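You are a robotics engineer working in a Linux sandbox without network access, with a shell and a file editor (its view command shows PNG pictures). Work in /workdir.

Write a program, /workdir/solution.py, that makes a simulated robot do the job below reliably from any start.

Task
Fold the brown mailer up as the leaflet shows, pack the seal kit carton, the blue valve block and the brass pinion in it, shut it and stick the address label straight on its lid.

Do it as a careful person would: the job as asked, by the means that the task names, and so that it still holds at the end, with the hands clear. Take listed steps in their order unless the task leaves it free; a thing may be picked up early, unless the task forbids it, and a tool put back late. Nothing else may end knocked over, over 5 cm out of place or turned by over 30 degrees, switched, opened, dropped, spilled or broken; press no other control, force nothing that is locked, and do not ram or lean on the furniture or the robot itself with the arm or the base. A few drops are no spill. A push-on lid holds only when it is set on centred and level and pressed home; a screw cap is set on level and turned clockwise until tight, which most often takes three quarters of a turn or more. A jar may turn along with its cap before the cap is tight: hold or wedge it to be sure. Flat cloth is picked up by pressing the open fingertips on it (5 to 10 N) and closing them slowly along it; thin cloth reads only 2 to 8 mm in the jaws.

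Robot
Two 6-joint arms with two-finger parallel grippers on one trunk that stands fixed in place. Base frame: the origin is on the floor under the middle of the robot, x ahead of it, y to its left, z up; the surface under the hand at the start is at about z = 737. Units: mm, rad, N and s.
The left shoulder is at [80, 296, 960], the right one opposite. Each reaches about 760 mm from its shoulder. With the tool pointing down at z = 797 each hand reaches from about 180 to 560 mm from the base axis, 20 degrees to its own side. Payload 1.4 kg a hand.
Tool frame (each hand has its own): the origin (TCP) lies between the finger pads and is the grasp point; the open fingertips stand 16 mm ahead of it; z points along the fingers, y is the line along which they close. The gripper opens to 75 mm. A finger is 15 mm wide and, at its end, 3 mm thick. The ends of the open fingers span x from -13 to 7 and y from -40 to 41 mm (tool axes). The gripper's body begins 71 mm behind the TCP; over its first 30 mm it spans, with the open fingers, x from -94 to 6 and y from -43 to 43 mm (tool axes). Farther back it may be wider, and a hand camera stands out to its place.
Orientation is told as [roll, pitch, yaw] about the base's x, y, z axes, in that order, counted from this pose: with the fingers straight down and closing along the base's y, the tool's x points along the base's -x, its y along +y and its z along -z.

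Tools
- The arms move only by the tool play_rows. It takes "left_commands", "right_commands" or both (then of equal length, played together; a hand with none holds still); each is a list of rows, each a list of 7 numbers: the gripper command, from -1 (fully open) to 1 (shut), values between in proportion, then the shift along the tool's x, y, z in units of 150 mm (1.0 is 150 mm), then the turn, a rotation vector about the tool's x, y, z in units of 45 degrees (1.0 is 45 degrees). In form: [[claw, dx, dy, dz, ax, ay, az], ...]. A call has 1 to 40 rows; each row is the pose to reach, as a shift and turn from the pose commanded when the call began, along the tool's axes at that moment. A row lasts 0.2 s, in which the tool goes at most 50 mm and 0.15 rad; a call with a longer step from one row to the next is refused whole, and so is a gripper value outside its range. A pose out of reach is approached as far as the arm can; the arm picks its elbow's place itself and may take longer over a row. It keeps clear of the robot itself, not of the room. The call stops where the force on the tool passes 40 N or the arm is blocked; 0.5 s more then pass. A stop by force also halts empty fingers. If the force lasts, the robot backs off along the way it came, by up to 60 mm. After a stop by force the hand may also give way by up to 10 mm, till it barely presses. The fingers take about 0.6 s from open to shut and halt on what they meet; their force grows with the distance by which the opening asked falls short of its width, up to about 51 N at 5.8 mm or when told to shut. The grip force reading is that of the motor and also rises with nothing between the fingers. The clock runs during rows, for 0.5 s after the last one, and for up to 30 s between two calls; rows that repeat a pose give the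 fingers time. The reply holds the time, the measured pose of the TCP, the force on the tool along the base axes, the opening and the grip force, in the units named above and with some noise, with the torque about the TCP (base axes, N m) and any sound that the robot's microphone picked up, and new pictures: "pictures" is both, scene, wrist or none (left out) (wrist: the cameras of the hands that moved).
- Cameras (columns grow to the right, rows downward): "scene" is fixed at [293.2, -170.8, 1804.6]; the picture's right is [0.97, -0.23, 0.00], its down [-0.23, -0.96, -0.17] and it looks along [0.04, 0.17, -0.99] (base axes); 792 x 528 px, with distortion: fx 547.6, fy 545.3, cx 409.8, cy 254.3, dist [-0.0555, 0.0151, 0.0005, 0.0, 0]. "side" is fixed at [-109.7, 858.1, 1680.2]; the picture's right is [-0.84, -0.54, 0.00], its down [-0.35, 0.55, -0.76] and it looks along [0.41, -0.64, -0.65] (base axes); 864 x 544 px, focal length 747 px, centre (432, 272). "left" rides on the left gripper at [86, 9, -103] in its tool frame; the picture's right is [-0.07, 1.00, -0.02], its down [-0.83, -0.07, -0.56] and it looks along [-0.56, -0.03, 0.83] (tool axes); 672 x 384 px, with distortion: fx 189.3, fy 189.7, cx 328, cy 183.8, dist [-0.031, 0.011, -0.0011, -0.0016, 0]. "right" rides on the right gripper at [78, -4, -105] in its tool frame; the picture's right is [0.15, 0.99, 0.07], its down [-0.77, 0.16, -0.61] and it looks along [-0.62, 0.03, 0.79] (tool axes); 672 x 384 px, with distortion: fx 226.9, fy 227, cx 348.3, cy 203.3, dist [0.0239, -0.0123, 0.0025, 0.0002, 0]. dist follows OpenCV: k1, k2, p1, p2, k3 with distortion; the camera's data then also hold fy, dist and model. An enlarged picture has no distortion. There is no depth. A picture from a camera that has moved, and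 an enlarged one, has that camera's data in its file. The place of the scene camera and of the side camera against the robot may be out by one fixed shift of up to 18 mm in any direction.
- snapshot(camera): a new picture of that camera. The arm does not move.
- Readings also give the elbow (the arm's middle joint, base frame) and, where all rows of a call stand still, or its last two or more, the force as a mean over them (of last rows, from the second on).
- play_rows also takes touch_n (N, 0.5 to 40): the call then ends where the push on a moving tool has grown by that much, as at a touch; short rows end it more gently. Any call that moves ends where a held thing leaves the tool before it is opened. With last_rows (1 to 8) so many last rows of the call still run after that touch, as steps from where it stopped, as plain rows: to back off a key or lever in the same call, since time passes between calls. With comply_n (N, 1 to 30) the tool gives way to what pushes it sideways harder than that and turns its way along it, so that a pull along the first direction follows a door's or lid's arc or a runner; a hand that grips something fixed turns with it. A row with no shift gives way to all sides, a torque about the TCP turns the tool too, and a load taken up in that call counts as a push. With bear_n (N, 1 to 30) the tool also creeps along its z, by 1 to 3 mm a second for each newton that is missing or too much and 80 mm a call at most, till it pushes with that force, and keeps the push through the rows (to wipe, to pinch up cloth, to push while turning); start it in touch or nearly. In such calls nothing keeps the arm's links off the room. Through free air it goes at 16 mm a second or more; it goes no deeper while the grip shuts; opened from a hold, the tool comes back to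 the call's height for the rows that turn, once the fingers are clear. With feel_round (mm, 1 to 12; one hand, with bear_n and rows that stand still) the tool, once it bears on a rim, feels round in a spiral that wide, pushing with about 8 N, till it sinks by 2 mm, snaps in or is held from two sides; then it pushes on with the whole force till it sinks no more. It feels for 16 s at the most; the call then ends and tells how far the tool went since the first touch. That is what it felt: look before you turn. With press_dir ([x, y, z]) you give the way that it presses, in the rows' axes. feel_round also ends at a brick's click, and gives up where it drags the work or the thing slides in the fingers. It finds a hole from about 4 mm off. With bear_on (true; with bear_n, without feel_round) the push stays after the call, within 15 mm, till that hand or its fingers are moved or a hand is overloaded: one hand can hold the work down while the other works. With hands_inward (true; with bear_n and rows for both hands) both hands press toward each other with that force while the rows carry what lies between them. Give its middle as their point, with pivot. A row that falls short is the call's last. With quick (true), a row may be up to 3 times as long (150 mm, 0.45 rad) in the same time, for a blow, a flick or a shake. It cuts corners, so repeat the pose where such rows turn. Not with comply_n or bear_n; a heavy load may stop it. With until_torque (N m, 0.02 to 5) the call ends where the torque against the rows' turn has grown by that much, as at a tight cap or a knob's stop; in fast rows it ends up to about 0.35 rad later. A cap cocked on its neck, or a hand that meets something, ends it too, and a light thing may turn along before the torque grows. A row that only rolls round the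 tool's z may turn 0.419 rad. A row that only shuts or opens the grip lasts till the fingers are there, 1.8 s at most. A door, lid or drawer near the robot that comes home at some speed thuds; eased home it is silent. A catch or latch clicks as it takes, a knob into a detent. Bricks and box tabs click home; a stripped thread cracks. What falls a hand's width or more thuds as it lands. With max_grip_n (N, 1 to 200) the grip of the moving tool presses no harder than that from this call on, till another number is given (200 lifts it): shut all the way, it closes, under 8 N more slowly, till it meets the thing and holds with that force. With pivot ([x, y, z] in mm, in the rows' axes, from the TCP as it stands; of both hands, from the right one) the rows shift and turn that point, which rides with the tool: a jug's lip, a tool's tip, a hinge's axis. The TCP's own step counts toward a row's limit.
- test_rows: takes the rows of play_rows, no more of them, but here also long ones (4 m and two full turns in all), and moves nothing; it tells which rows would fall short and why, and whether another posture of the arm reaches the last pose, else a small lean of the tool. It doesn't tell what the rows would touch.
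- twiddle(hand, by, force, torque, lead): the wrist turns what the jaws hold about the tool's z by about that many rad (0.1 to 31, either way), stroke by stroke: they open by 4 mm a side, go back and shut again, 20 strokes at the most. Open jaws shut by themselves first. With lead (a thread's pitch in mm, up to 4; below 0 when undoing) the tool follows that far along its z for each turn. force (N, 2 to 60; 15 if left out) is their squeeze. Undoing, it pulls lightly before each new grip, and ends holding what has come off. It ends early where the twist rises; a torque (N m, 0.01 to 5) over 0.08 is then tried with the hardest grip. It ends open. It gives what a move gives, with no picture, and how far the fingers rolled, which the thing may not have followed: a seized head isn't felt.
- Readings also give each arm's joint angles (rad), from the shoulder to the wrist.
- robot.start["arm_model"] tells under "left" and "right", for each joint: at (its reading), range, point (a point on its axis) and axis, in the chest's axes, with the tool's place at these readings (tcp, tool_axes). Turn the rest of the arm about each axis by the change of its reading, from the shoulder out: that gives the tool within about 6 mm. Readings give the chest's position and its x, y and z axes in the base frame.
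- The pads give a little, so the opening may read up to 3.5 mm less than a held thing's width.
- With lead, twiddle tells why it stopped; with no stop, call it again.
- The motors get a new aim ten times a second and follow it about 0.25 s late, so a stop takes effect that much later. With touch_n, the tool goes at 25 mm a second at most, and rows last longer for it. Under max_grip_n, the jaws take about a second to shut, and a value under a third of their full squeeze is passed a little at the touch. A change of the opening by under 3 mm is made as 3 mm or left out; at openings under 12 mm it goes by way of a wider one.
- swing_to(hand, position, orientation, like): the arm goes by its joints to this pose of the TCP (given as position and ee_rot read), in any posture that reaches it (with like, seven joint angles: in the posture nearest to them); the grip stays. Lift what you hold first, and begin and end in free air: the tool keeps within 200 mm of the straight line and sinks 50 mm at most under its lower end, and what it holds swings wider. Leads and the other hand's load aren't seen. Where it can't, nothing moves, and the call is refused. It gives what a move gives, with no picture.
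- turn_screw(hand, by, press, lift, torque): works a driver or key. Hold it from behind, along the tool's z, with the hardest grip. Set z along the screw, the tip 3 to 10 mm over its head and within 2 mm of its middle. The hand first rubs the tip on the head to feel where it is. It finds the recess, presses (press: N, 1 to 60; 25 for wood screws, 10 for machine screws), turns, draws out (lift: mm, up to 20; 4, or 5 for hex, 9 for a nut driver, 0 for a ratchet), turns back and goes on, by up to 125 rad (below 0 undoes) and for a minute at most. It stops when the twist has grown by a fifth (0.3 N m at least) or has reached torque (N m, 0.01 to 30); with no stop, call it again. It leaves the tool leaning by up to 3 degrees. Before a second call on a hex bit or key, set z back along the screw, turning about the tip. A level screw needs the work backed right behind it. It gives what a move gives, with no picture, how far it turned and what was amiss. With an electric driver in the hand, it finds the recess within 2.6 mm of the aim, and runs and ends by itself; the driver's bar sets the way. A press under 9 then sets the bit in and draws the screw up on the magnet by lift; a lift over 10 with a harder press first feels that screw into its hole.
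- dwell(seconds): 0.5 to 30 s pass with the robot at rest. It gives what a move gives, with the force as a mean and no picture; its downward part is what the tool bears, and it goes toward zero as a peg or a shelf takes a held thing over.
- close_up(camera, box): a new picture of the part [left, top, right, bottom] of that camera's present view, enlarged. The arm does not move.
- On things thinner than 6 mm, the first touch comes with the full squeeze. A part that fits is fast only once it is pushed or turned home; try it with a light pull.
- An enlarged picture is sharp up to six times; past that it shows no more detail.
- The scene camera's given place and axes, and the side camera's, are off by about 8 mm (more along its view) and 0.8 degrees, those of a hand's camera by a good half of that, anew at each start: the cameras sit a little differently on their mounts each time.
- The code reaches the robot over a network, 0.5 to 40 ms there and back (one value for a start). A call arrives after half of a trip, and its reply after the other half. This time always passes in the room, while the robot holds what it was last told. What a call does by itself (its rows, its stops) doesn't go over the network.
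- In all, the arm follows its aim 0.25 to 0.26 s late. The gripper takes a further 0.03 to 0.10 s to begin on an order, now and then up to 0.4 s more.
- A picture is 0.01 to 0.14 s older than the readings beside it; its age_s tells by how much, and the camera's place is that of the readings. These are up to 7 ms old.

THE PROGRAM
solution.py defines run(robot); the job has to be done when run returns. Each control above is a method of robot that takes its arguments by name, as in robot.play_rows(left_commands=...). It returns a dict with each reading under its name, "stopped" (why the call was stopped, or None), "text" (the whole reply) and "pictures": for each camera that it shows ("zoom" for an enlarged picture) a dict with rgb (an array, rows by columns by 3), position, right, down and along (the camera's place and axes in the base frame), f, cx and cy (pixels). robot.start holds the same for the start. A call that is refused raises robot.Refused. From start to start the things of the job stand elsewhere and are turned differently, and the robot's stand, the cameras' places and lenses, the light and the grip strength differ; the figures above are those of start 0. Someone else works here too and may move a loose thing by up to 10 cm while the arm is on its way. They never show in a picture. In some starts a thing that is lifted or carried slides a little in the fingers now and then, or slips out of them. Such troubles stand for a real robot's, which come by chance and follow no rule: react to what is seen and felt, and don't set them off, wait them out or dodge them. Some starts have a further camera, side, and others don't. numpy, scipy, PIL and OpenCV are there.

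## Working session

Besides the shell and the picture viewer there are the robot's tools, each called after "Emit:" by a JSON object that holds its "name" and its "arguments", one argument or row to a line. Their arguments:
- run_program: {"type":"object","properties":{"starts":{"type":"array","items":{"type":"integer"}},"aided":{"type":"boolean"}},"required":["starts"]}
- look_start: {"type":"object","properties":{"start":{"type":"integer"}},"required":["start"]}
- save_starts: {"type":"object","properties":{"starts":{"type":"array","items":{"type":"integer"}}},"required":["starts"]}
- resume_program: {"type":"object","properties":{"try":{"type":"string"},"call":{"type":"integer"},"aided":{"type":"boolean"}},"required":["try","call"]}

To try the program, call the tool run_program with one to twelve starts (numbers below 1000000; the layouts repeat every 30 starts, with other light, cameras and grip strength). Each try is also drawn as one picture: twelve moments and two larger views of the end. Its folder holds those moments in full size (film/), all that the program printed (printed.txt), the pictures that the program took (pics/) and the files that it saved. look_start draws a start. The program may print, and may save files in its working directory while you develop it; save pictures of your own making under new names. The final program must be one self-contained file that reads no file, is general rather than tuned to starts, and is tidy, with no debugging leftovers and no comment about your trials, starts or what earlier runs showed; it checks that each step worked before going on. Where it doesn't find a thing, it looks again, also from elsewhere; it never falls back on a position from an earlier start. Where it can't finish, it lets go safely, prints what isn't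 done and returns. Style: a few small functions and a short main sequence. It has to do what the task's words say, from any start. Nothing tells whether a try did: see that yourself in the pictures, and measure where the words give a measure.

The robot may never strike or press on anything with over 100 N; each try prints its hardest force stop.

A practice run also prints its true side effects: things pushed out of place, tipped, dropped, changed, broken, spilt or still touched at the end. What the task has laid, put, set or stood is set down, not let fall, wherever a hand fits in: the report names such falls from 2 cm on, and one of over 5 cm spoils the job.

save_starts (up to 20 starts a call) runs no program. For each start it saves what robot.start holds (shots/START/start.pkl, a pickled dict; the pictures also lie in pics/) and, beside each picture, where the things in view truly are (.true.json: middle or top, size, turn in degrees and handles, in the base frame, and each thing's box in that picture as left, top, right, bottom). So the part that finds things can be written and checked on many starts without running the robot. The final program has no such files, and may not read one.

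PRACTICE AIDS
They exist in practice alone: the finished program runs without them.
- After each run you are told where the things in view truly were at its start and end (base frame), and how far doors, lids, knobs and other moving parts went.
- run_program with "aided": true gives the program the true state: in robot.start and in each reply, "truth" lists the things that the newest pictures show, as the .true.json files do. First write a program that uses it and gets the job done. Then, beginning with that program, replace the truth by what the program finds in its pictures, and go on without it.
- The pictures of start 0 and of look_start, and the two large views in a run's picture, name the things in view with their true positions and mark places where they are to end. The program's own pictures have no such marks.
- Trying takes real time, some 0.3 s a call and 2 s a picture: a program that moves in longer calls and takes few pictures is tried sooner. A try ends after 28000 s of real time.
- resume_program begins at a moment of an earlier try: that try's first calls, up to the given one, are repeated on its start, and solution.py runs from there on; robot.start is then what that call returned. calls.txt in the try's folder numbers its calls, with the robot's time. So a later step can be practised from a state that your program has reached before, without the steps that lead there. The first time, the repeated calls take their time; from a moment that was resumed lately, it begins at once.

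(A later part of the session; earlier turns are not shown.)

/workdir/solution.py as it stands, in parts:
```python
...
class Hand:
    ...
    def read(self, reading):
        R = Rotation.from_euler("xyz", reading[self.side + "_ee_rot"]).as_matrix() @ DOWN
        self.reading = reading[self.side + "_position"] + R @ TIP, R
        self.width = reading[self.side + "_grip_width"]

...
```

```bash
cd /workdir; grep '^plan' runs/124_start367/log.txt; ./lg 124_start367 layout front 150 | grep -vE '^\[(drag|press)|route'; ./lg 124_start367 carton shut 150 | grep -v stray
```

```text
plan (350,0,-25) 10b 8d (340,0,0) 10 10 10 10 10c (420,-20,-5) 28 36 43 43 8 13 19
#### 124_start367
== layout call 38
 pinion 0.43 n-1 [279. 304.] 40 err [-0.8 -1.6] -62
[grip] 93 l=(-135,322,1 e -1,-0,0 w34 F-0.1,-0.2,0.3 N3) r=(-267,-556,226 e -0,-2,-1 w75 F0,-0.3,-0.7 N3) pinion=-135,323,8,114,0
aside pinion [420. 400. 735.4] 95.0
[down] 98 l=(-15,439,1 e -0,1,-1 w34 F0.5,0.3,-1.3 N1) pinion=-16,441,10,-141,1
 pinion 0.59 n1 [420. 398.] 34 err [0.8 -2.3] 5
draw carton [671. 190.] -86 hook [14. -49.] way [-29. 137.] room 24 lean 40 inland [60. 181.]
[drawn] 118 l=(239,329,0 e -1,32,8 w0 F-0.1,3.9,-2.3 N6) carton=281,343,8,-106,0
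 carton 0.51 n1 [694. 248.] -118 err [-0.4 -4.7] -2
draw carton [694. 248.] -118 hook [34. -16.] way [-124. 66.] room 19 lean 45 inland [86. 218.]
[drawn] 139 l=(190,367,10 e -6,4,-2 w0 F-2.3,-0.4,-1.7 N5) carton=155,384,8,-107,0
 carton 0.51 n1 [564. 313.] -118 err [0.7 -5. ] 1
 loc k3 0.96 [359. -36. -10.] err [0.1 -0. 0. ]
 loc k4 0.95 [353. -3. -22.] err [0.4 -0.2 0. ]
 cal 4314 14 [353.4 -3.9 735.3 -22. ] [-9.6 -1.9 2.8 0. ] [-6. 13.1 -17.3 -0.3 -0. -0. ] [0.5 0.4 0.7 2.2 -2.5 4.6] [-0.2 0.5 0.4 2.2 -0.1 -0.4]
 carton 0.50 n1 [566. 313.] -118 err [0.8 -4.3] 1
 block 0.81 n1 [352. 326.] 4 err [0.8 -3.1] -0
 pinion 0.58 n1 [422. 398.] 38 err [0.9 -2.2] 9
 block 0.69 n-1 [352. 329.] 2 err [0.3 -0.1] -2
[grip] 250 l=(-125,307,1 e -1,-0,0 w29 F-0.1,0.0,0.3 N1) r=(-127,-629,224 e -0,-0,0 w75 F0.1,-0.1,0.1 N3) block=-126,306,8,24,0
aside block [340. 440. 735.3] 87.0
[down] 254 l=(-177,408,1 e -1,-2,-1 w29 F0,-0.1,-0.9 N2) block=-177,407,8,48,0
 block 0.80 n1 [342. 436.] 28 err [0.4 -4.6] 2
== front call 159
#### 124_start367
== carton call 330
 loc k25 0.87 [420. -4. -4.] err [0.6 -0.1 0.2] F=88 B=90 L=-0
 carton 0.60 n-1 [567. 314.] -118 err [1.8 -3.3] 1
[grip] 600 l=(127,327,2 e -1,-0,-1 w48 F0.2,0.1,-0.4 N2) r=(-383,-562,224 e -1,-0,0 w30 F-0.1,0.1,0.1 N2) carton=126,329,8,-114,0
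aside carton [460. 480. 735.3] 85.0
[down] 603 l=(8,487,3 e -0,-2,-3 w48 F0.5,0.0,-1.4 N4) carton=11,488,8,-152,0
 carton 0.52 n1 [462. 477.] -160 err [-0.6 -5.2] -4
 carton 0.46 n-1 [464. 482.] -154 err [0.4 -0.7] 2
[grip] 623 l=(12,487,5 e -1,-2,-4 w48 F1.0,0.4,-2.3 N3)
 loc k28 0.87 [420. -4. -4.] err [0.6 -0. 0.2] F=88 B=90 L=-1
[down] 633 l=(2,-45,7 e -1,1,-5 w48 F1.3,-0.3,-1.9 N3) carton=0,-44,12,180,0
 loc k29 0.87 [420. -4. -4.] err [0.6 -0. 0.2] F=88 B=90 L=-1
== block call 363
 loc k30 0.88 [420. -4. -4.] err [0.6 -0. 0.2] F=88 B=90 L=-1
 block 0.43 n-1 [312. 398.] 108 err [7.3 14.9] 83
 block 0.79 n1 [306. 380.] 26 err [1.3 -2.6] 1
 block 0.75 n-1 [302. 382.] 26 err [-2.7 -0.6] 1
[grip] 661 l=(-140,376,1 e -0,1,-0 w29 F-0.1,0.0,-0.1 N1) block=-139,377,8,30,0
aside block [340. 440. 735.3] 87.0
[down] 663 l=(-108,438,2 e -1,0,-2 w29 F-0.3,0.0,-0.8 N5) block=-107,437,8,30,0
 block 0.80 n1 [343. 437.] 28 err [0.9 -4.1] 2
 block 0.78 n-1 [338. 439.] 26 err [-4.6 -2.1] -0
[grip] 683 l=(-108,438,4 e -1,-2,-3 w29 F2.0,1.1,-4.9 N4)
 loc k34 0.86 [420. -4. -4.] err [0.7 0. 0.2] F=88 B=90 L=-1
[down] 692 l=(2,49,6 e -1,-0,-4 w29 F1.7,-0.4,-2.5 N3) block=1,49,10,-0,0
 loc k35 0.87 [420. -4. -4.] err [0.6 -0. 0.2] F=88 B=90 L=-1
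== pinion call 400
 loc k36 0.87 [420. -4. -4.] err [0.6 -0. 0.2] F=88 B=90 L=-1
 pinion 0.67 n-1 [420. 400.] 4 err [-0.6 -0.7] -25
[grip] 707 l=(-24,402,4 e -1,-1,-3 w34 F0.6,-0.2,-1.7 N2) pinion=-24,404,8,-149,1
 loc k38 0.86 [420. -4. -4.] err [0.7 0.1 0.2] F=88 B=90 L=-1
[down] 716 l=(-6,9,6 e 1,-1,-4 w34 F0.7,-1.0,-2.2 N7) pinion=-6,12,12,177,1 L=-3
 loc k39 0.86 [420. -4. -4.] err [0.8 -0.1 0.1] F=88 B=90 L=-3
== shut call 417
```

```bash
cd /workdir && ./mkfinal && wc solution.py && grep -n -i -E "DEV|truth|log\(|pickle|open\(|imwrite|\bstart [0-9]|trial|run [0-9]" solution.py | head -30; python3 -m pyflakes solution.py 2>/dev/null | head; python3 -c "import ast;ast.parse(open('/workdir/solution.py').read())"; cp solution.py old/solution_125_final.py; cp -r src old/src_125
```

```text
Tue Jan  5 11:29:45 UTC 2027
1712 lines; longest 174
 1712 11114 82414 solution.py
387:        return np.log(light[:, 4:-8] / light[:, 8:-4])
575:    shades = np.nan_to_num(np.log((rgb + 15) / (table + 15)), nan=-1) @ vec((0.3, 0.3, 0.3), (1, 0, -1), (-1, 2, -1)).T
```

```bash
cd /workdir && sed -n 1,620p solution.py
```

```text
"""Folds the mailer, packs the three parts in it, shuts it and sticks the address label on its lid."""
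import re
from contextlib import suppress
from copy import deepcopy
from functools import partial

import cv2
import numpy as np
from scipy import ndimage
from scipy.spatial import cKDTree
from scipy.spatial.transform import Rotation

X, Y, Z = np.eye(3)
LEVEL = X + Y


class Failed(Exception):
    """A step could not be done."""


# ---------------------------------------------------------------- geometry

def vec(*a):
    return np.array(a, float)


def unit(v):
    return np.asarray(v) / np.linalg.norm(v, axis=-1, keepdims=True)


def dot(a, b):
    return (a * b).sum(-1)


def spin(degrees):
    """The matrix of a rotation vector given in degrees."""
    return cv2.Rodrigues(np.radians(degrees))[0]


def toward(a, b, degrees):
    """The direction that lies so many degrees from a toward b."""
    return a * np.cos(np.radians(degrees)) + b * np.sin(np.radians(degrees))


def attitude(pointing, camera_side):
    """Tool axes with the fingers along `pointing` and the hand camera toward `camera_side`."""
    z = unit(pointing)
    y = unit(np.cross(z, camera_side))
    return np.column_stack([np.cross(y, z), y, z])


# ---------------------------------------------------------------- arms

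DOWN = attitude(-Z, -X)
TIP, WRIST = vec(-2, 0, 16), vec(-42, 0, -182.3)  # the fingertips from the TCP, and the wrist from them
STIFFNESS = vec(1400, 1400, 1400, 175, 175, 175)  # N mm for each degree
CHEST = vec(0, 0, 800), 0, (153, 425, 61)  # a block: its middle, heading and half sizes
BODY = [CHEST] + [(vec(60, y, 900), 0, (45, 45, 100)) for y in (300, -300)]
JOINT_RANGE = np.array([[-148, 173], [-88, 118], [24, 175], [-88, 88], [-88, 88], [-118, 118]])


def leaning(ahead, inward):
    """Tool axes with the camera toward the robot and the fingers pointing down, ahead and inward by these degrees."""
    return spin(-inward * X) @ spin(-ahead * Y) @ DOWN


def shoulder(sign):
    return vec(60, 300 * sign, 960)


def joints(sign, p, R):
    """Joint angles in degrees that put the fingertips at these poses; sign is 1 for the left arm, -1 for the right."""
    wrist, (x, y, z) = p + R @ WRIST - shoulder(sign), np.moveaxis(R, -1, 0)
    out = unit(wrist * LEVEL)
    across, pitch = out @ spin(-90 * Z), np.arctan2(-z @ Z, dot(z, out))
    r, h = dot(wrist, out) - 20 - 74 * np.cos(pitch), wrist @ Z + 74 * np.sin(pitch)
    upper, fore, d = 264, np.hypot(245, 60), np.clip(np.hypot(r, h), 20, 516.2)
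    lift = np.arctan2(r, h) - np.arccos((upper ** 2 + d ** 2 - fore ** 2) / (2 * upper * d))
    elbow = np.pi - np.arccos((upper ** 2 + fore ** 2 - d ** 2) / (2 * upper * fore)) + np.arctan2(60, 245)
    return np.degrees([np.arctan2(out @ Y, out @ X), lift, elbow, pitch - lift - elbow + np.pi / 2,
                       np.arcsin(dot(z, across)), np.arctan2(dot(x, across), dot(y, across))]).T


def chain(sign, q):
    """A point on each joint's axis, and the axes."""
    pan = spin(q[0] * Z)
    upper, fore, wrist = (pan @ spin(a * Y) for a in np.cumsum(q[1:4]) - (0, 90, 90))
    links = [shoulder(sign), pan @ (20, 0, 0), upper @ (0, 0, 264), fore @ (245, 0, 60), wrist @ (74, 0, 0), 0 * X]
    return np.cumsum(links, axis=0), np.array([Z, pan @ Y, pan @ Y, pan @ Y, wrist @ Z, wrist @ spin(q[4] * Z) @ X])


def bent(sign, p, R, bends):
    """Where a pose of the fingertips gets to when the joints turn on by `bends`."""
    points, axes = chain(sign, joints(sign, p, R))
    for point, axis, bend in zip(points[::-1], axes[::-1], bends[::-1]):
        turn = spin(axis * bend)
        p, R = point + turn @ (p - point), turn @ R
    return p, R


def leeway(sign, p, R):
    """Degrees that the joints have left at these poses; below zero a pose is out of reach."""
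    q = joints(sign, p, R)
    stretch = 257 - 258 * np.cos(np.radians(q[..., 2] / 2 - 7))
    return np.minimum(np.minimum(q - JOINT_RANGE[:, 0], JOINT_RANGE[:, 1] - q).min(-1), stretch)


def skin(gap):
    """Points on a hand and its camera, from the fingertips and in the hand's axes."""
    half = [(x, gap / 2 + y, -d) for d, y, xs in ((0, 2, (-6, 6)), (36, 10, (-38, 8)), (72, 26, (-92, -43, 8))) for x in xs]
    half += [(8, 44, -105), (-94, 44, -105), (108, 12, -138), (96, 12, -122), (94, 12, -153), (-12, 30, -200), (-72, 30, -200)]
    return np.vstack([half, np.multiply(half, (1, -1, 1))])


def outside(points, middle, heading, half):
    """How far the nearest of the points is from an upright block."""
    return (abs((points - middle) @ spin(heading * Z)) - half).max(-1).min(-1)


def room(blocks, sign, p, R, gap):
    """The leeway of the joints or, where that is less, half of the mm that hand and wrist motor have to spare beside the blocks."""
    points, wrist = p[..., None, :] + skin(gap) @ np.swapaxes(R, -1, -2), p + R @ WRIST
    motor = wrist + 77 * unit(np.cross(R[..., 2], np.cross(Z, wrist - shoulder(sign))))
    spare = [np.minimum(outside(points, *block), outside(motor[..., None, :], *block) - 36) for block in blocks]
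    return np.minimum(leeway(sign, p, R), np.min(spare, axis=0) / 2 - 5)


def to(p=None, R=None, gap=None, force=0 * X, speed=150, wait=0):
    """A waypoint of the fingertips and the force they press with there; a pose or gap left out stays."""
    return p, R, gap, force, speed, wait


def landing(p, force):
    """Waypoints that set the fingertips down softly and then press."""
    return to(p + 12 * Z, speed=90), to(p - 8 * Z, speed=34), to(p, force=-force * Z)


class Hand:
    """One arm. `at` and `axes` tell where its fingertips are; `p`, `R`, `gap` and `push` what they were told."""

    def __init__(self, side, reading):
        self.side, self.sign = side, 1 if side == "left" else -1
        self.error = np.zeros(17)  # joint zeros, shift and tilt of the shoulder, shift and turn of the camera
        self.rest = vec(0, 540 * self.sign, 960), attitude(-Z, -Y * self.sign)
        self.read(reading)
        self.gap, self.pinching = self.width, False
        self.relax()

    def read(self, reading):
        R = Rotation.from_euler("xyz", reading[self.side + "_ee_rot"]).as_matrix() @ DOWN
        self.reading = reading[self.side + "_position"] + R @ TIP, R
        self.width = reading[self.side + "_grip_width"]

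    def relax(self):
        self.aim, self.push = self.reading, 0 * X
        self.contact = 0 * X  # from the fingertips to where the hand presses, in its own axes
        self.p, self.R = self.true(*self.aim)

    @property
    def at(self):
        return self.true(*self.reading)[0]

    @property
    def axes(self):
        return self.true(*self.reading)[1]

    @property
    def parked(self):
        return np.linalg.norm(self.p - self.rest[0]) < 20

    @property
    def force(self):
        """What the fingertips press with, reckoned from how far the joints are bent."""
        q = joints(self.sign, *self.reading)
        points, axes = chain(self.sign, q)
        return np.linalg.pinv(np.cross(axes, self.reading[0] - points) / STIFFNESS[:, None]) @ (joints(self.sign, *self.aim) - q)

    def true(self, p, R):
        """The true pose that goes with one read from the motors."""
        p, R = bent(self.sign, p, R, self.error[:6])
        root, tilt = shoulder(self.sign), spin([*self.error[9:11], 0])
        return root + self.error[6:9] + tilt @ (p - root), tilt @ R

    def aim_for(self, p, R, force):
        """The pose to tell the motors, so that the soft joints press with `force` at the true pose (p, R)."""
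        root, tilt = shoulder(self.sign), spin([*self.error[9:11], 0])
        p, R = root + (p - root - self.error[6:9]) @ tilt, tilt.T @ R
        points, axes = chain(self.sign, joints(self.sign, p, R))
        return bent(self.sign, p, R, np.cross(axes, p + R @ self.contact - points) @ force / STIFFNESS - self.error[:6])

    def order(self, p, R, gap, force):
        """The same, but kept off the robot's chest."""
        p, R = self.aim_for(p, R, force)
        return p + max(0, 11 - outside(p + skin(gap) @ R.T, *CHEST)) * X, R

    def steps(self, waypoints, start=None):
        """One (place, axes, gap, force) for each row along the waypoints."""
        steps = [start or (self.p, self.R, self.gap, self.push)]
        for *goal, speed, wait in waypoints:
            p, R, gap, force = steps[-1]
            p1, R1, gap1, force1 = (old if new is None else new for old, new in zip(steps[-1], goal))
            turn = Rotation.from_matrix(R.T @ R1).as_rotvec(degrees=True)
            (a, A), (b, B) = self.aim_for(p, R, force), self.aim_for(p1, R1, force1)
            count = max(np.linalg.norm(p1 - p) / (0.2 * speed), np.linalg.norm(b - a) / 35,
                        Rotation.from_matrix(A.T @ B).magnitude() / 0.12, abs(gap1 - gap) / 25, 1)
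            for k in np.linspace(0, 1, int(np.ceil(count)) + 1)[1:]:
                steps.append((p + (p1 - p) * k, R @ spin(turn * k), gap + (gap1 - gap) * k, force + (force1 - force) * k))
            steps += steps[-1:] * round(wait / 0.2)
        return steps[1:]

    def room_along(self, waypoints, blocks):
        return min(room(blocks, self.sign, *pose, gap)
                   for p, R, gap, force in self.steps(waypoints, waypoints[0][:4]) for pose in ((p, R), self.aim_for(p, R, force)))

    def row(self, *step):
        (p0, R0), (p, R), gap = self.aim, self.order(*step), step[2]
        shift = (p - R @ TIP - p0 + R0 @ TIP) @ R0 / 150
        turn = Rotation.from_matrix(R0.T @ R).as_rotvec(degrees=True) / 45
        return [float(v) for v in (np.clip(1 - gap / 37.5, -1, 1), *shift, *turn)]


class Arms:
    def __init__(self, robot):
        self.robot, self.heard = robot, ""
        self.left, self.right = self.hands = [Hand(side, robot.start) for side in ("left", "right")]

    def note(self, reply):
        """Takes the readings from a reply. Whether a thing has left the fingers is judged by their width."""
        self.heard += reply["text"]
        for hand in self.hands:
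            hand.read(reply)
            if reply["stopped"]:
                hand.relax()
        if reply["stopped"] and "left the tool" not in reply["stopped"]:
            raise Failed(reply["stopped"])
        if any(float(mm) > 18 for mm in re.findall(r"short by ([\d.]+) mm", reply["text"])):
            raise Failed("a pose was out of reach")
        for hand in self.hands:
            if hand.pinching and (hand.gap or hand.width < 0.8):
                hand.pinching = False
                if not hand.gap:
                    raise Failed("the card has slipped out of the fingers")

    def swing(self, hand, p, R, detour=True):
        """Goes through free air by the joints."""
        place, axes = aim = hand.order(p, R, hand.gap, 0 * X)
        angles = Rotation.from_matrix(axes @ DOWN).as_euler("xyz")
        try:
            self.note(self.robot.swing_to(hand=hand.side, position=(place - axes @ TIP).tolist(), orientation=angles.tolist()))
        except self.robot.Refused as refusal:
            if not detour:
                raise Failed(refusal) from None
            for pose in (vec(300, 380 * hand.sign, 940), DOWN), (p, R):
                self.swing(hand, *pose, detour=False)
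        hand.p, hand.R, hand.push, hand.aim = p, R, 0 * X, aim

    def move(self, paths, **options):
        """Plays {hand: waypoints} together."""
        self.play({hand: hand.steps(path) for hand, path in paths.items()}, **options)

    def play(self, steps, **options):
        """Plays {hand: steps}, in as many calls as it takes."""
        count = min(max(map(len, steps.values())), 40)
        part = {hand: steps.get(hand) or hand.steps([to(force=None)]) for hand in self.hands}
        part = {hand: (s + s[-1:] * count)[:count] for hand, s in part.items()}
        try:
            reply = self.robot.play_rows(**{h.side + "_commands": [h.row(*step) for step in s] for h, s in part.items()}, **options)
        except self.robot.Refused as refusal:
            raise Failed(refusal) from None
        done = max(map(int, re.findall(r"row (\d+)", reply["stopped"] or reply["text"])), default=count)
        for hand, s in part.items():
            hand.p, hand.R, hand.gap, hand.push = s[done - 1]
            hand.aim = hand.order(*s[done - 1])
        self.note(reply)
        rest = {hand: hand.steps([to(*s[done - 1])] if reply["stopped"] else []) + steps.get(hand, [])[done:] for hand, s in part.items()}
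        if any(rest.values()):
            self.play(rest, **options)

    def go(self, hand, *waypoints, **options):
        self.move({hand: waypoints}, **options)

    def settle(self, hand):
        """Makes up for what friction keeps a free hand short of its goal, and returns that much."""
        short = hand.p - hand.at
        self.go(hand, to(hand.p + short))
        return short


# ---------------------------------------------------------------- the mailer

def blank():
    """The panels of the flat blank: name -> (parent, the way it lies from its crease, crease, outline).
    x runs from the middle of the floor toward the lid, y to the left."""
    def across(*half):
        return np.array(half + tuple((x, -y) for x, y in half[::-1]))

    def along(*half):
        return np.array(half + tuple((-x, y) for x, y in half[::-1]))

    panels = {"floor": (None, X, 0, across((-66.5, 108.3), (66.5, 108.3))),
              "front": ("floor", -X, 66.5, across((-138.4, 105), (-66.5, 105))),
              "back": ("floor", X, 66.5, across((66.5, 105), (139.4, 105))),
              "lid": ("back", X, 139.4, across((139.4, 97), (268.5, 97))),
              "tuck": ("lid", X, 268.5, across((268.5, 92.3), (315.6, 92.3), (329.7, 85.8), (335.6, 72.5)))}
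    ear = np.array([(69.5, 105), (69.5, 166.6), (120.8, 166.6), (134.3, 141.5), (136.7, 105)])
    wing = np.array([(141.5, 97), (146.6, 114.9), (157, 130.4), (175.8, 147), (196.7, 160.3), (239.6, 160.3), (262, 97)])
    for side, s in ("left", 1), ("right", -1):
        panels[side + " front ear"] = "front", s * Y, 105, ear * (-1, s)
        panels[side + " back ear"] = "back", s * Y, 105, ear * (1, s)
        panels[side + " wing"] = "lid", s * Y, 97, wing * (1, s)
        panels[side + " outer"] = "floor", s * Y, 108.3, along((67.4, 108.3), (67.4, 181.3)) * (1, s)
        panels[side + " top"] = side + " outer", s * Y, 181.3, along((63.6, 181.3), (63.4, 188)) * (1, s)
        panels[side + " inner"] = side + " top", s * Y, 188, along((63.4, 188), (60.5, 258.4)) * (1, s)
    return panels


PANELS = blank()


class Mailer:
    """Where the mailer lies (x, y, the table's height, heading) and how far each crease is folded."""
    thickness = 2

    def __init__(self, *pose):
        self.pose = vec(*pose)
        self.fold = {name: np.zeros(1) for name in PANELS}

    @property
    def R(self):
        return spin(self.pose[3] * Z)

    def __call__(self, *p):
        """From the mailer's axes to the robot's."""
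        return self.pose[:3] + np.squeeze(p) @ self.R.T

    def local(self, p):
        return (p - self.pose[:3]) @ self.R

    def placed(self, sign, p, R, gap=None, force=0 * X, *rest):
        """Takes a waypoint from the mailer's axes, with y counted toward the hand's own side, to the robot's."""
        mirror = vec(1, sign, 1)
        axes = self.R * mirror
        return (None if p is None else self(p * mirror), None if R is None else axes @ R * mirror, gap, axes @ force, *rest)

    def folded(self, degrees, *names):
        for name in names:
            self.fold[name][:] = degrees

    def frames(self):
        """For each panel the axes and the origin that carry it from the flat blank to its place."""
        frames = {None: (self.R, self(0, 0, 1.5))}
        for name, (parent, out, crease, _) in PANELS.items():
            R, origin = frames[parent]
            turned = R @ spin(vec(out[1], -out[0], 0) * self.fold[name])
            frames[name] = turned, origin + (R - turned) @ out * crease
        return frames

    def faces(self):
        """Each panel's corners and normal."""
        frames = self.frames()
        return [(frames[name][1] + panel[3] @ frames[name][0].T[:2], frames[name][0][:, 2]) for name, panel in PANELS.items()]

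    def pattern(self):
        faces = [(self.local(corners), CARD) for corners, _ in self.faces()]
        return np.median([corners[:, 2].max() for corners, _ in faces]), 8, faces

    @staticmethod
    def edges(brown, light):
        """How much each point along some outward lines of pixels looks like the card's edge."""
        card = brown[:, :-12] > np.nanpercentile(np.append(brown[:, 0], 0.4), 65) - 0.15
        return (brown[:, 4:-8] - brown[:, 8:-4]) * card * (light[:, 12:] > 0.45 * light[:, :-12])


class Label:
    """Where the label lies: its middle, and the heading of its long side."""
    thickness, free_end = 0, (78, 0)

    def __init__(self, *pose):
        self.pose = vec(*pose)
        self.camera_side = None  # of the hand that is to take it: 1 for left, -1 for right

    def faces(self):
        return [(self.pose[:3] + oblong(-48, 48, -32, 32, 0) @ spin(self.pose[3] * Z).T, Z)]

    @staticmethod
    def edges(brown, light):
        return np.log(light[:, 4:-8] / light[:, 8:-4])


def oblong(x0, x1, y0, y1, z):
    return vec((x0, y0, z), (x1, y0, z), (x1, y1, z), (x0, y1, z))


def covered(faces, eye, points):
    """Which rays from the eye through these points meet one of the faces."""
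    hit = np.zeros(len(points), bool)
    for corners, normal in faces:
        depth = (corners[0] - eye) @ normal / ((points - eye) @ normal + 1e-9)
        inward = np.cross(normal, np.roll(corners, -1, 0) - corners)
        sides = (eye + (points - eye) * depth[:, None]) @ inward.T - (corners * inward).sum(1)
        hit |= (depth > 0) & ((sides >= 0).all(1) | (sides <= 0).all(1))
    return hit


def rim(box):
    """Points along the mailer's outline as seen from above, and the directions out of it."""
    weights, _, _, out = silhouette(box.faces(), box(1e4 * Z), 0)
    return (weights @ np.vstack([corners for corners, _ in box.faces()]))[::4], out[::4]


def silhouette(faces, eye, thickness):
    """Points of the faces' edges that stand against the background, as weights of the corners;
    also the shift from the middle of the card to its skin, and the directions along and out of the edges."""
    corners = np.vstack([c for c, _ in faces])
    rows, first, pick = [], 0, np.eye(len(corners))
    for face, normal in faces:
        for i in range(len(face)):
            a, b = first + i, first + (i + 1) % len(face)
            edge = corners[b] - corners[a]
            out = unit(np.cross(edge, corners[a] - eye))
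            out *= np.sign(out @ (corners[a] - face.mean(0)))
            rest = normal * np.sign(normal @ out) * thickness / 2, unit(edge), out
            for k in np.linspace(0, 1, int(np.linalg.norm(edge) / 4) + 2)[1:-1]:
                rows.append((pick[a] * (1 - k) + pick[b] * k, *rest))
        first += len(face)
    weights, skin, along, out = map(np.array, zip(*rows))
    points = weights @ corners
    free = ~covered(faces, eye, points + out) & ~covered(faces, eye, points + 4 * out)
    return weights[free], skin[free], along[free], out[free]


# ---------------------------------------------------------------- seeing

ARM_SPREAD = vec(1, 1, 1, 3, 3, 3, 10, 5, 3, 0.8, 0.8, 4, 4, 4, 0.3, 0.3, 0.3)
SCENE_SPREAD = vec(25, 25, 15, 0.6, 0.6, 0.6)
BLOT = 1e6  # lighter than any colour


class View:
    """A picture. Its camera's place is put right by `error`, which may get better known later."""

    def __init__(self, picture, error, hand=None):
        self.data, self.error, self.hand, self.reading = picture, error, hand, hand and hand.reading
        self.rgb = cv2.GaussianBlur(picture["rgb"].astype("f"), (0, 0), 0.8)
        self.light = self.rgb.mean(2)
        self.brown = (self.rgb[..., 0] - self.rgb[..., 2]) / (self.light + 20)

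    def camera(self):
        eye, axes = self.data["position"], np.column_stack([self.data[k] for k in ("right", "down", "along")])
        if not self.hand:
            return eye + self.error[:3], spin(self.error[3:]) @ axes
        (p0, R0), (p, R) = self.reading, self.hand.true(*self.reading)
        return p + R @ ((eye - p0) @ R0 + self.error[11:14]), R @ spin(self.error[14:]) @ R0.T @ axes

    def pixels(self, points):
        (eye, axes), lens = self.camera(), self.data
        d = (points - eye) @ axes
        x, y = np.moveaxis(d[..., :2] / np.maximum(d[..., 2:], 1), -1, 0).clip(-9, 9)
        r, (k1, k2, p1, p2, k3) = np.minimum(x * x + y * y, 6), lens.get("dist", np.zeros(5))
        bulge = 1 + r * (k1 + r * (k2 + r * k3))
        return np.stack([lens["cx"] + lens["f"] * (x * bulge + 2 * p1 * x * y + p2 * (r + 2 * x * x)),
                         lens["cy"] + lens.get("fy", lens["f"]) * (y * bulge + p1 * (r + 2 * y * y) + 2 * p2 * x * y)], -1)

    def blot_out(self, solids):
        """Marks the things with these corners and the shade around them, so that they count as bare table."""
        for corners in solids:
            hull = cv2.convexHull(np.int32(self.pixels(corners) * 16))
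            cv2.fillConvexPoly(self.rgb, hull, (BLOT,) * 3, shift=4)
            cv2.polylines(self.rgb, [hull], True, (BLOT,) * 3, 3, shift=4)
        return self


def sample(image, pixels):
    return cv2.remap(image, pixels.astype("f"), None, cv2.INTER_LINEAR, borderValue=(np.nan,) * 3)


def match_edges(view, thing, reach):
    """Pairs the thing's silhouette with the edges that the picture shows within `reach` pixels of it.
    Returns a function of the thing's corners that tells by how many pixels each pair misses."""
    faces = thing.faces()
    weights, skin, along, out = silhouette(faces, view.camera()[0], thing.thickness)
    points = weights @ np.vstack([c for c, _ in faces]) + skin
    here, ahead, outside = view.pixels(np.array([points, points + along, points + out]))
    normal = unit((ahead - here)[:, ::-1] * (1, -1) + 1e-9)
    normal *= np.sign((normal * (outside - here)).sum(1))[:, None]
    offsets = np.arange(-reach - 3, reach + 3.1, 0.5)
    lines = here[:, None] + offsets[:, None] * normal[:, None]
    step = np.nan_to_num(thing.edges(sample(view.brown, lines), sample(view.light, lines)))
    found = step.max(1) > 0.07
    goal = (here * normal).sum(1) + offsets[6:-6][step.argmax(1)]
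    return lambda corners: ((view.pixels(weights @ corners + skin) * normal).sum(1) - goal)[found]


def match_fingertips(views):
    """The same for a hand's open fingertips: they are what stays dark in all of its pictures."""
    view, light = views[0], np.max([v.light for v in views], axis=0)

    def tips(back=0):
        p, R = view.hand.true(*view.reading)
        return view.pixels(p + np.array([(6, 39, -back), (6, -39, -back)]) @ R.T)

    seen = []
    for tip, root in zip(tips(), tips(20)):
        near = tip + np.moveaxis(np.mgrid[-22:22:0.25, -22:22:0.25], 0, -1)
        patch = sample(light, near)
        dark = near[patch < np.percentile(patch, (3, 50)).mean()]
        ahead = dark @ unit(tip - root)
        seen.append(dark[ahead > ahead.max() - 2].mean(0))
    return lambda corners: np.tile((tips() - seen).ravel(), 100)


def align(views, thing, unknowns, reach=24, also=()):
    """Tunes the unknowns, given as (array, spread), until the thing's silhouette fits the pictures.
    Returns how many points of it lie on an edge in the end."""
    spread = np.concatenate([np.broadcast_to(s, len(a)) for a, s in unknowns])
    start = np.concatenate([a for a, _ in unknowns])

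    def misses(change):
        values = iter(start + change * spread)
        for array, _ in unknowns:
            array[:] = [next(values) for _ in array]
        corners = np.vstack([c for c, _ in thing.faces()])
        return np.concatenate([pair(corners) for pair in pairs])

    change, nudges = np.zeros(len(start)), np.eye(len(start))
    for width in np.geomspace(reach, 3, 7).round():
        pairs = [match_edges(view, thing, width) for view in views] + list(also)
        miss = misses(change)
        slope = np.column_stack([misses(change + 0.01 * nudge) - miss for nudge in nudges]) / 0.01
        step = 0 * change
        for _ in range(6):
            weighted = slope.T / (1 + ((miss + slope @ step) * 4 / width) ** 2) / (10 * width)
            step = -np.linalg.solve(weighted @ slope + nudges, weighted @ miss + change)
        change += step
        miss = misses(change)
    return (abs(miss) < 1.5).sum()


def rough_shift(views, box):
    """By how much the mailer has to be shifted to have the most card inside its outline and the least outside."""
    (points, out), shifts = rim(box), ground(0 * X, 160, 160, 5).reshape(-1, 1, 3)
    card = [[sample(view.brown, view.pixels(points + shifts + k * out)) for k in (-24, -8, 8, 24)] for view in views]
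    return shifts[np.nansum(np.einsum("vksp,k->svp", card, (1, 1, -1, -1)), axis=(1, 2)).argmax(), 0]


def solid(outline, height, sides, top):
    return [(oblong(*outline, height * k), colour) for k, colour in ((0, sides), (0.5, sides), (1, top))]


# How the things look on a table that is GREY: height, mm for each pixel, and coloured faces.
GREY, CARD = vec(150, 150, 150), vec(190, 155, 110)
CIRCLE = np.array([toward(X, Y, a) for a in range(0, 360, 20)])
PATTERNS = {
    "label": (75, 4, solid((-24, 94, -60, 60), 75, (45, 45, 48), (82, 82, 88)) + [(oblong(-48, 48, -32, 32, 75), (195, 195, 192))]),
    "carton": (16, 2.5, solid((-35, 35, -23, 23), 16, (115, 113, 108), (205, 205, 200)) + [(oblong(-35, 35, 6, 23, 16), (85, 155, 110))]),
    "block": (16, 2.5, solid((-33, 33, -16, 16), 16, (20, 55, 125), (30, 85, 170))),
    "pinion": (16, 2.5, [(r * CIRCLE + z * Z, colour) for r, z, colour in (
        (17, 0, (80, 70, 50)), (17, 8, (80, 70, 50)), (14, 16, (175, 152, 95)), (4, 16, (80, 70, 50)))])}


def ground(middle, length, width, step):
    """A level grid of points around `middle`."""
    return middle + np.moveaxis(np.mgrid[-length / 2:length / 2:step, -width / 2:width / 2:step, :1][..., 0], 0, -1)


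def table_colour(view, grid):
    pixels = view.pixels(grid)
    brown = sample(view.brown, pixels)
    return np.nanmedian(sample(view.rgb, pixels)[brown < np.nanpercentile(brown, 30) + 0.15], axis=0)


def contrast(rgb, table):
    """How colours differ from the table's: lighter, warmer, greener, and in all. Great differences level off at 1."""
    rgb = np.where(rgb > 300, table, rgb)
    shades = np.nan_to_num(np.log((rgb + 15) / (table + 15)), nan=-1) @ vec((0.3, 0.3, 0.3), (1, 0, -1), (-1, 2, -1)).T
    size = np.linalg.norm(shades, axis=-1, keepdims=True)
    return (np.dstack([shades, size]) / np.hypot(size, 0.3)).astype("f")


def matches(view, pattern, middle, length, width, turns, step, shade=1):
    """The few best of the places `step` mm apart, as (score, place, heading), where the table is `shade` times as light as in the middle."""
    (height, coarse, faces), eye = pattern, view.camera()[0] - middle
    r = int((max(np.linalg.norm(corners[:, :2], axis=1).max() for corners, _ in faces) + 6 * coarse) / step)
    grid = ground(middle + height * Z, length + 2 * r * step, width + 2 * r * step, step)
    table = shade * table_colour(view, ground(middle + height * Z, min(length, 150) + 2 * r * step, min(width, 750) + 2 * r * step, 2 * step))
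    seen, best, headings = contrast(sample(view.rgb, view.pixels(grid)), table), -np.inf, 0
    for angle in turns:
        drawn = np.tile(GREY, (2 * r + 1, 2 * r + 1, 1))
        for corners, colour in faces:
            rays = corners @ spin(angle * Z).T - eye
            outline = (eye + rays * (height - eye[2]) / rays[:, 2:])[:, 1::-1] / step + r
            cv2.fillPoly(drawn, [np.int32(outline * 16)], tuple(colour), shift=4)
        ideal = contrast(drawn, GREY)
        near = ndimage.distance_transform_edt(ideal[..., 3] == 0) * step < 5.5 * coarse
        score = (2 * cv2.matchTemplate(seen, ideal, cv2.TM_CCORR)
                 - cv2.matchTemplate((seen ** 2).sum(2), near.astype("f"), cv2.TM_CCORR)) / (ideal ** 2).sum()
        best, headings = np.maximum(score, best), np.where(score > best, angle, headings)
    peaks = best == ndimage.maximum_filter(best, r)
    return sorted(zip(best[peaks], grid[r:-r, r:-r][peaks] - height * Z, headings[peaks]), key=lambda f: -f[0])[:6]


def spot(view, pattern, middle, length, width, turns=range(0, 360, 12)):
    """Seeks a thing on a part of the table. Returns how well it matches (1 at best), its place and its heading."""
    step = pattern[1]
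    found = [each for shade in (0.89, 1, 1.1) for each in matches(view, pattern, middle, length, width, turns, step, shade)]
    found = [matches(view, pattern, place, 8 * step, 8 * step, turns, step)[0] for _, place, _ in found]
    found = [matches(view, pattern, place, 6 * step, 6 * step, heading + np.arange(-8, 9, 2), step / 2.5)[0] for _, place, heading in found]
    score, place, heading = max(found, key=lambda f: f[0])
    return score, place, (heading + 180) % 360 - 180


# ---------------------------------------------------------------- the work bench

TABLE = ground(vec(500, 50, 0), 900, 1500, 5)
BESIDE = vec(-40, 230, 160), leaning(30, 12)  # a pose beside the mailer, out of the scene camera's way


class Bench(Arms):
    """The arms together with the cameras and with what is known of the things."""
```

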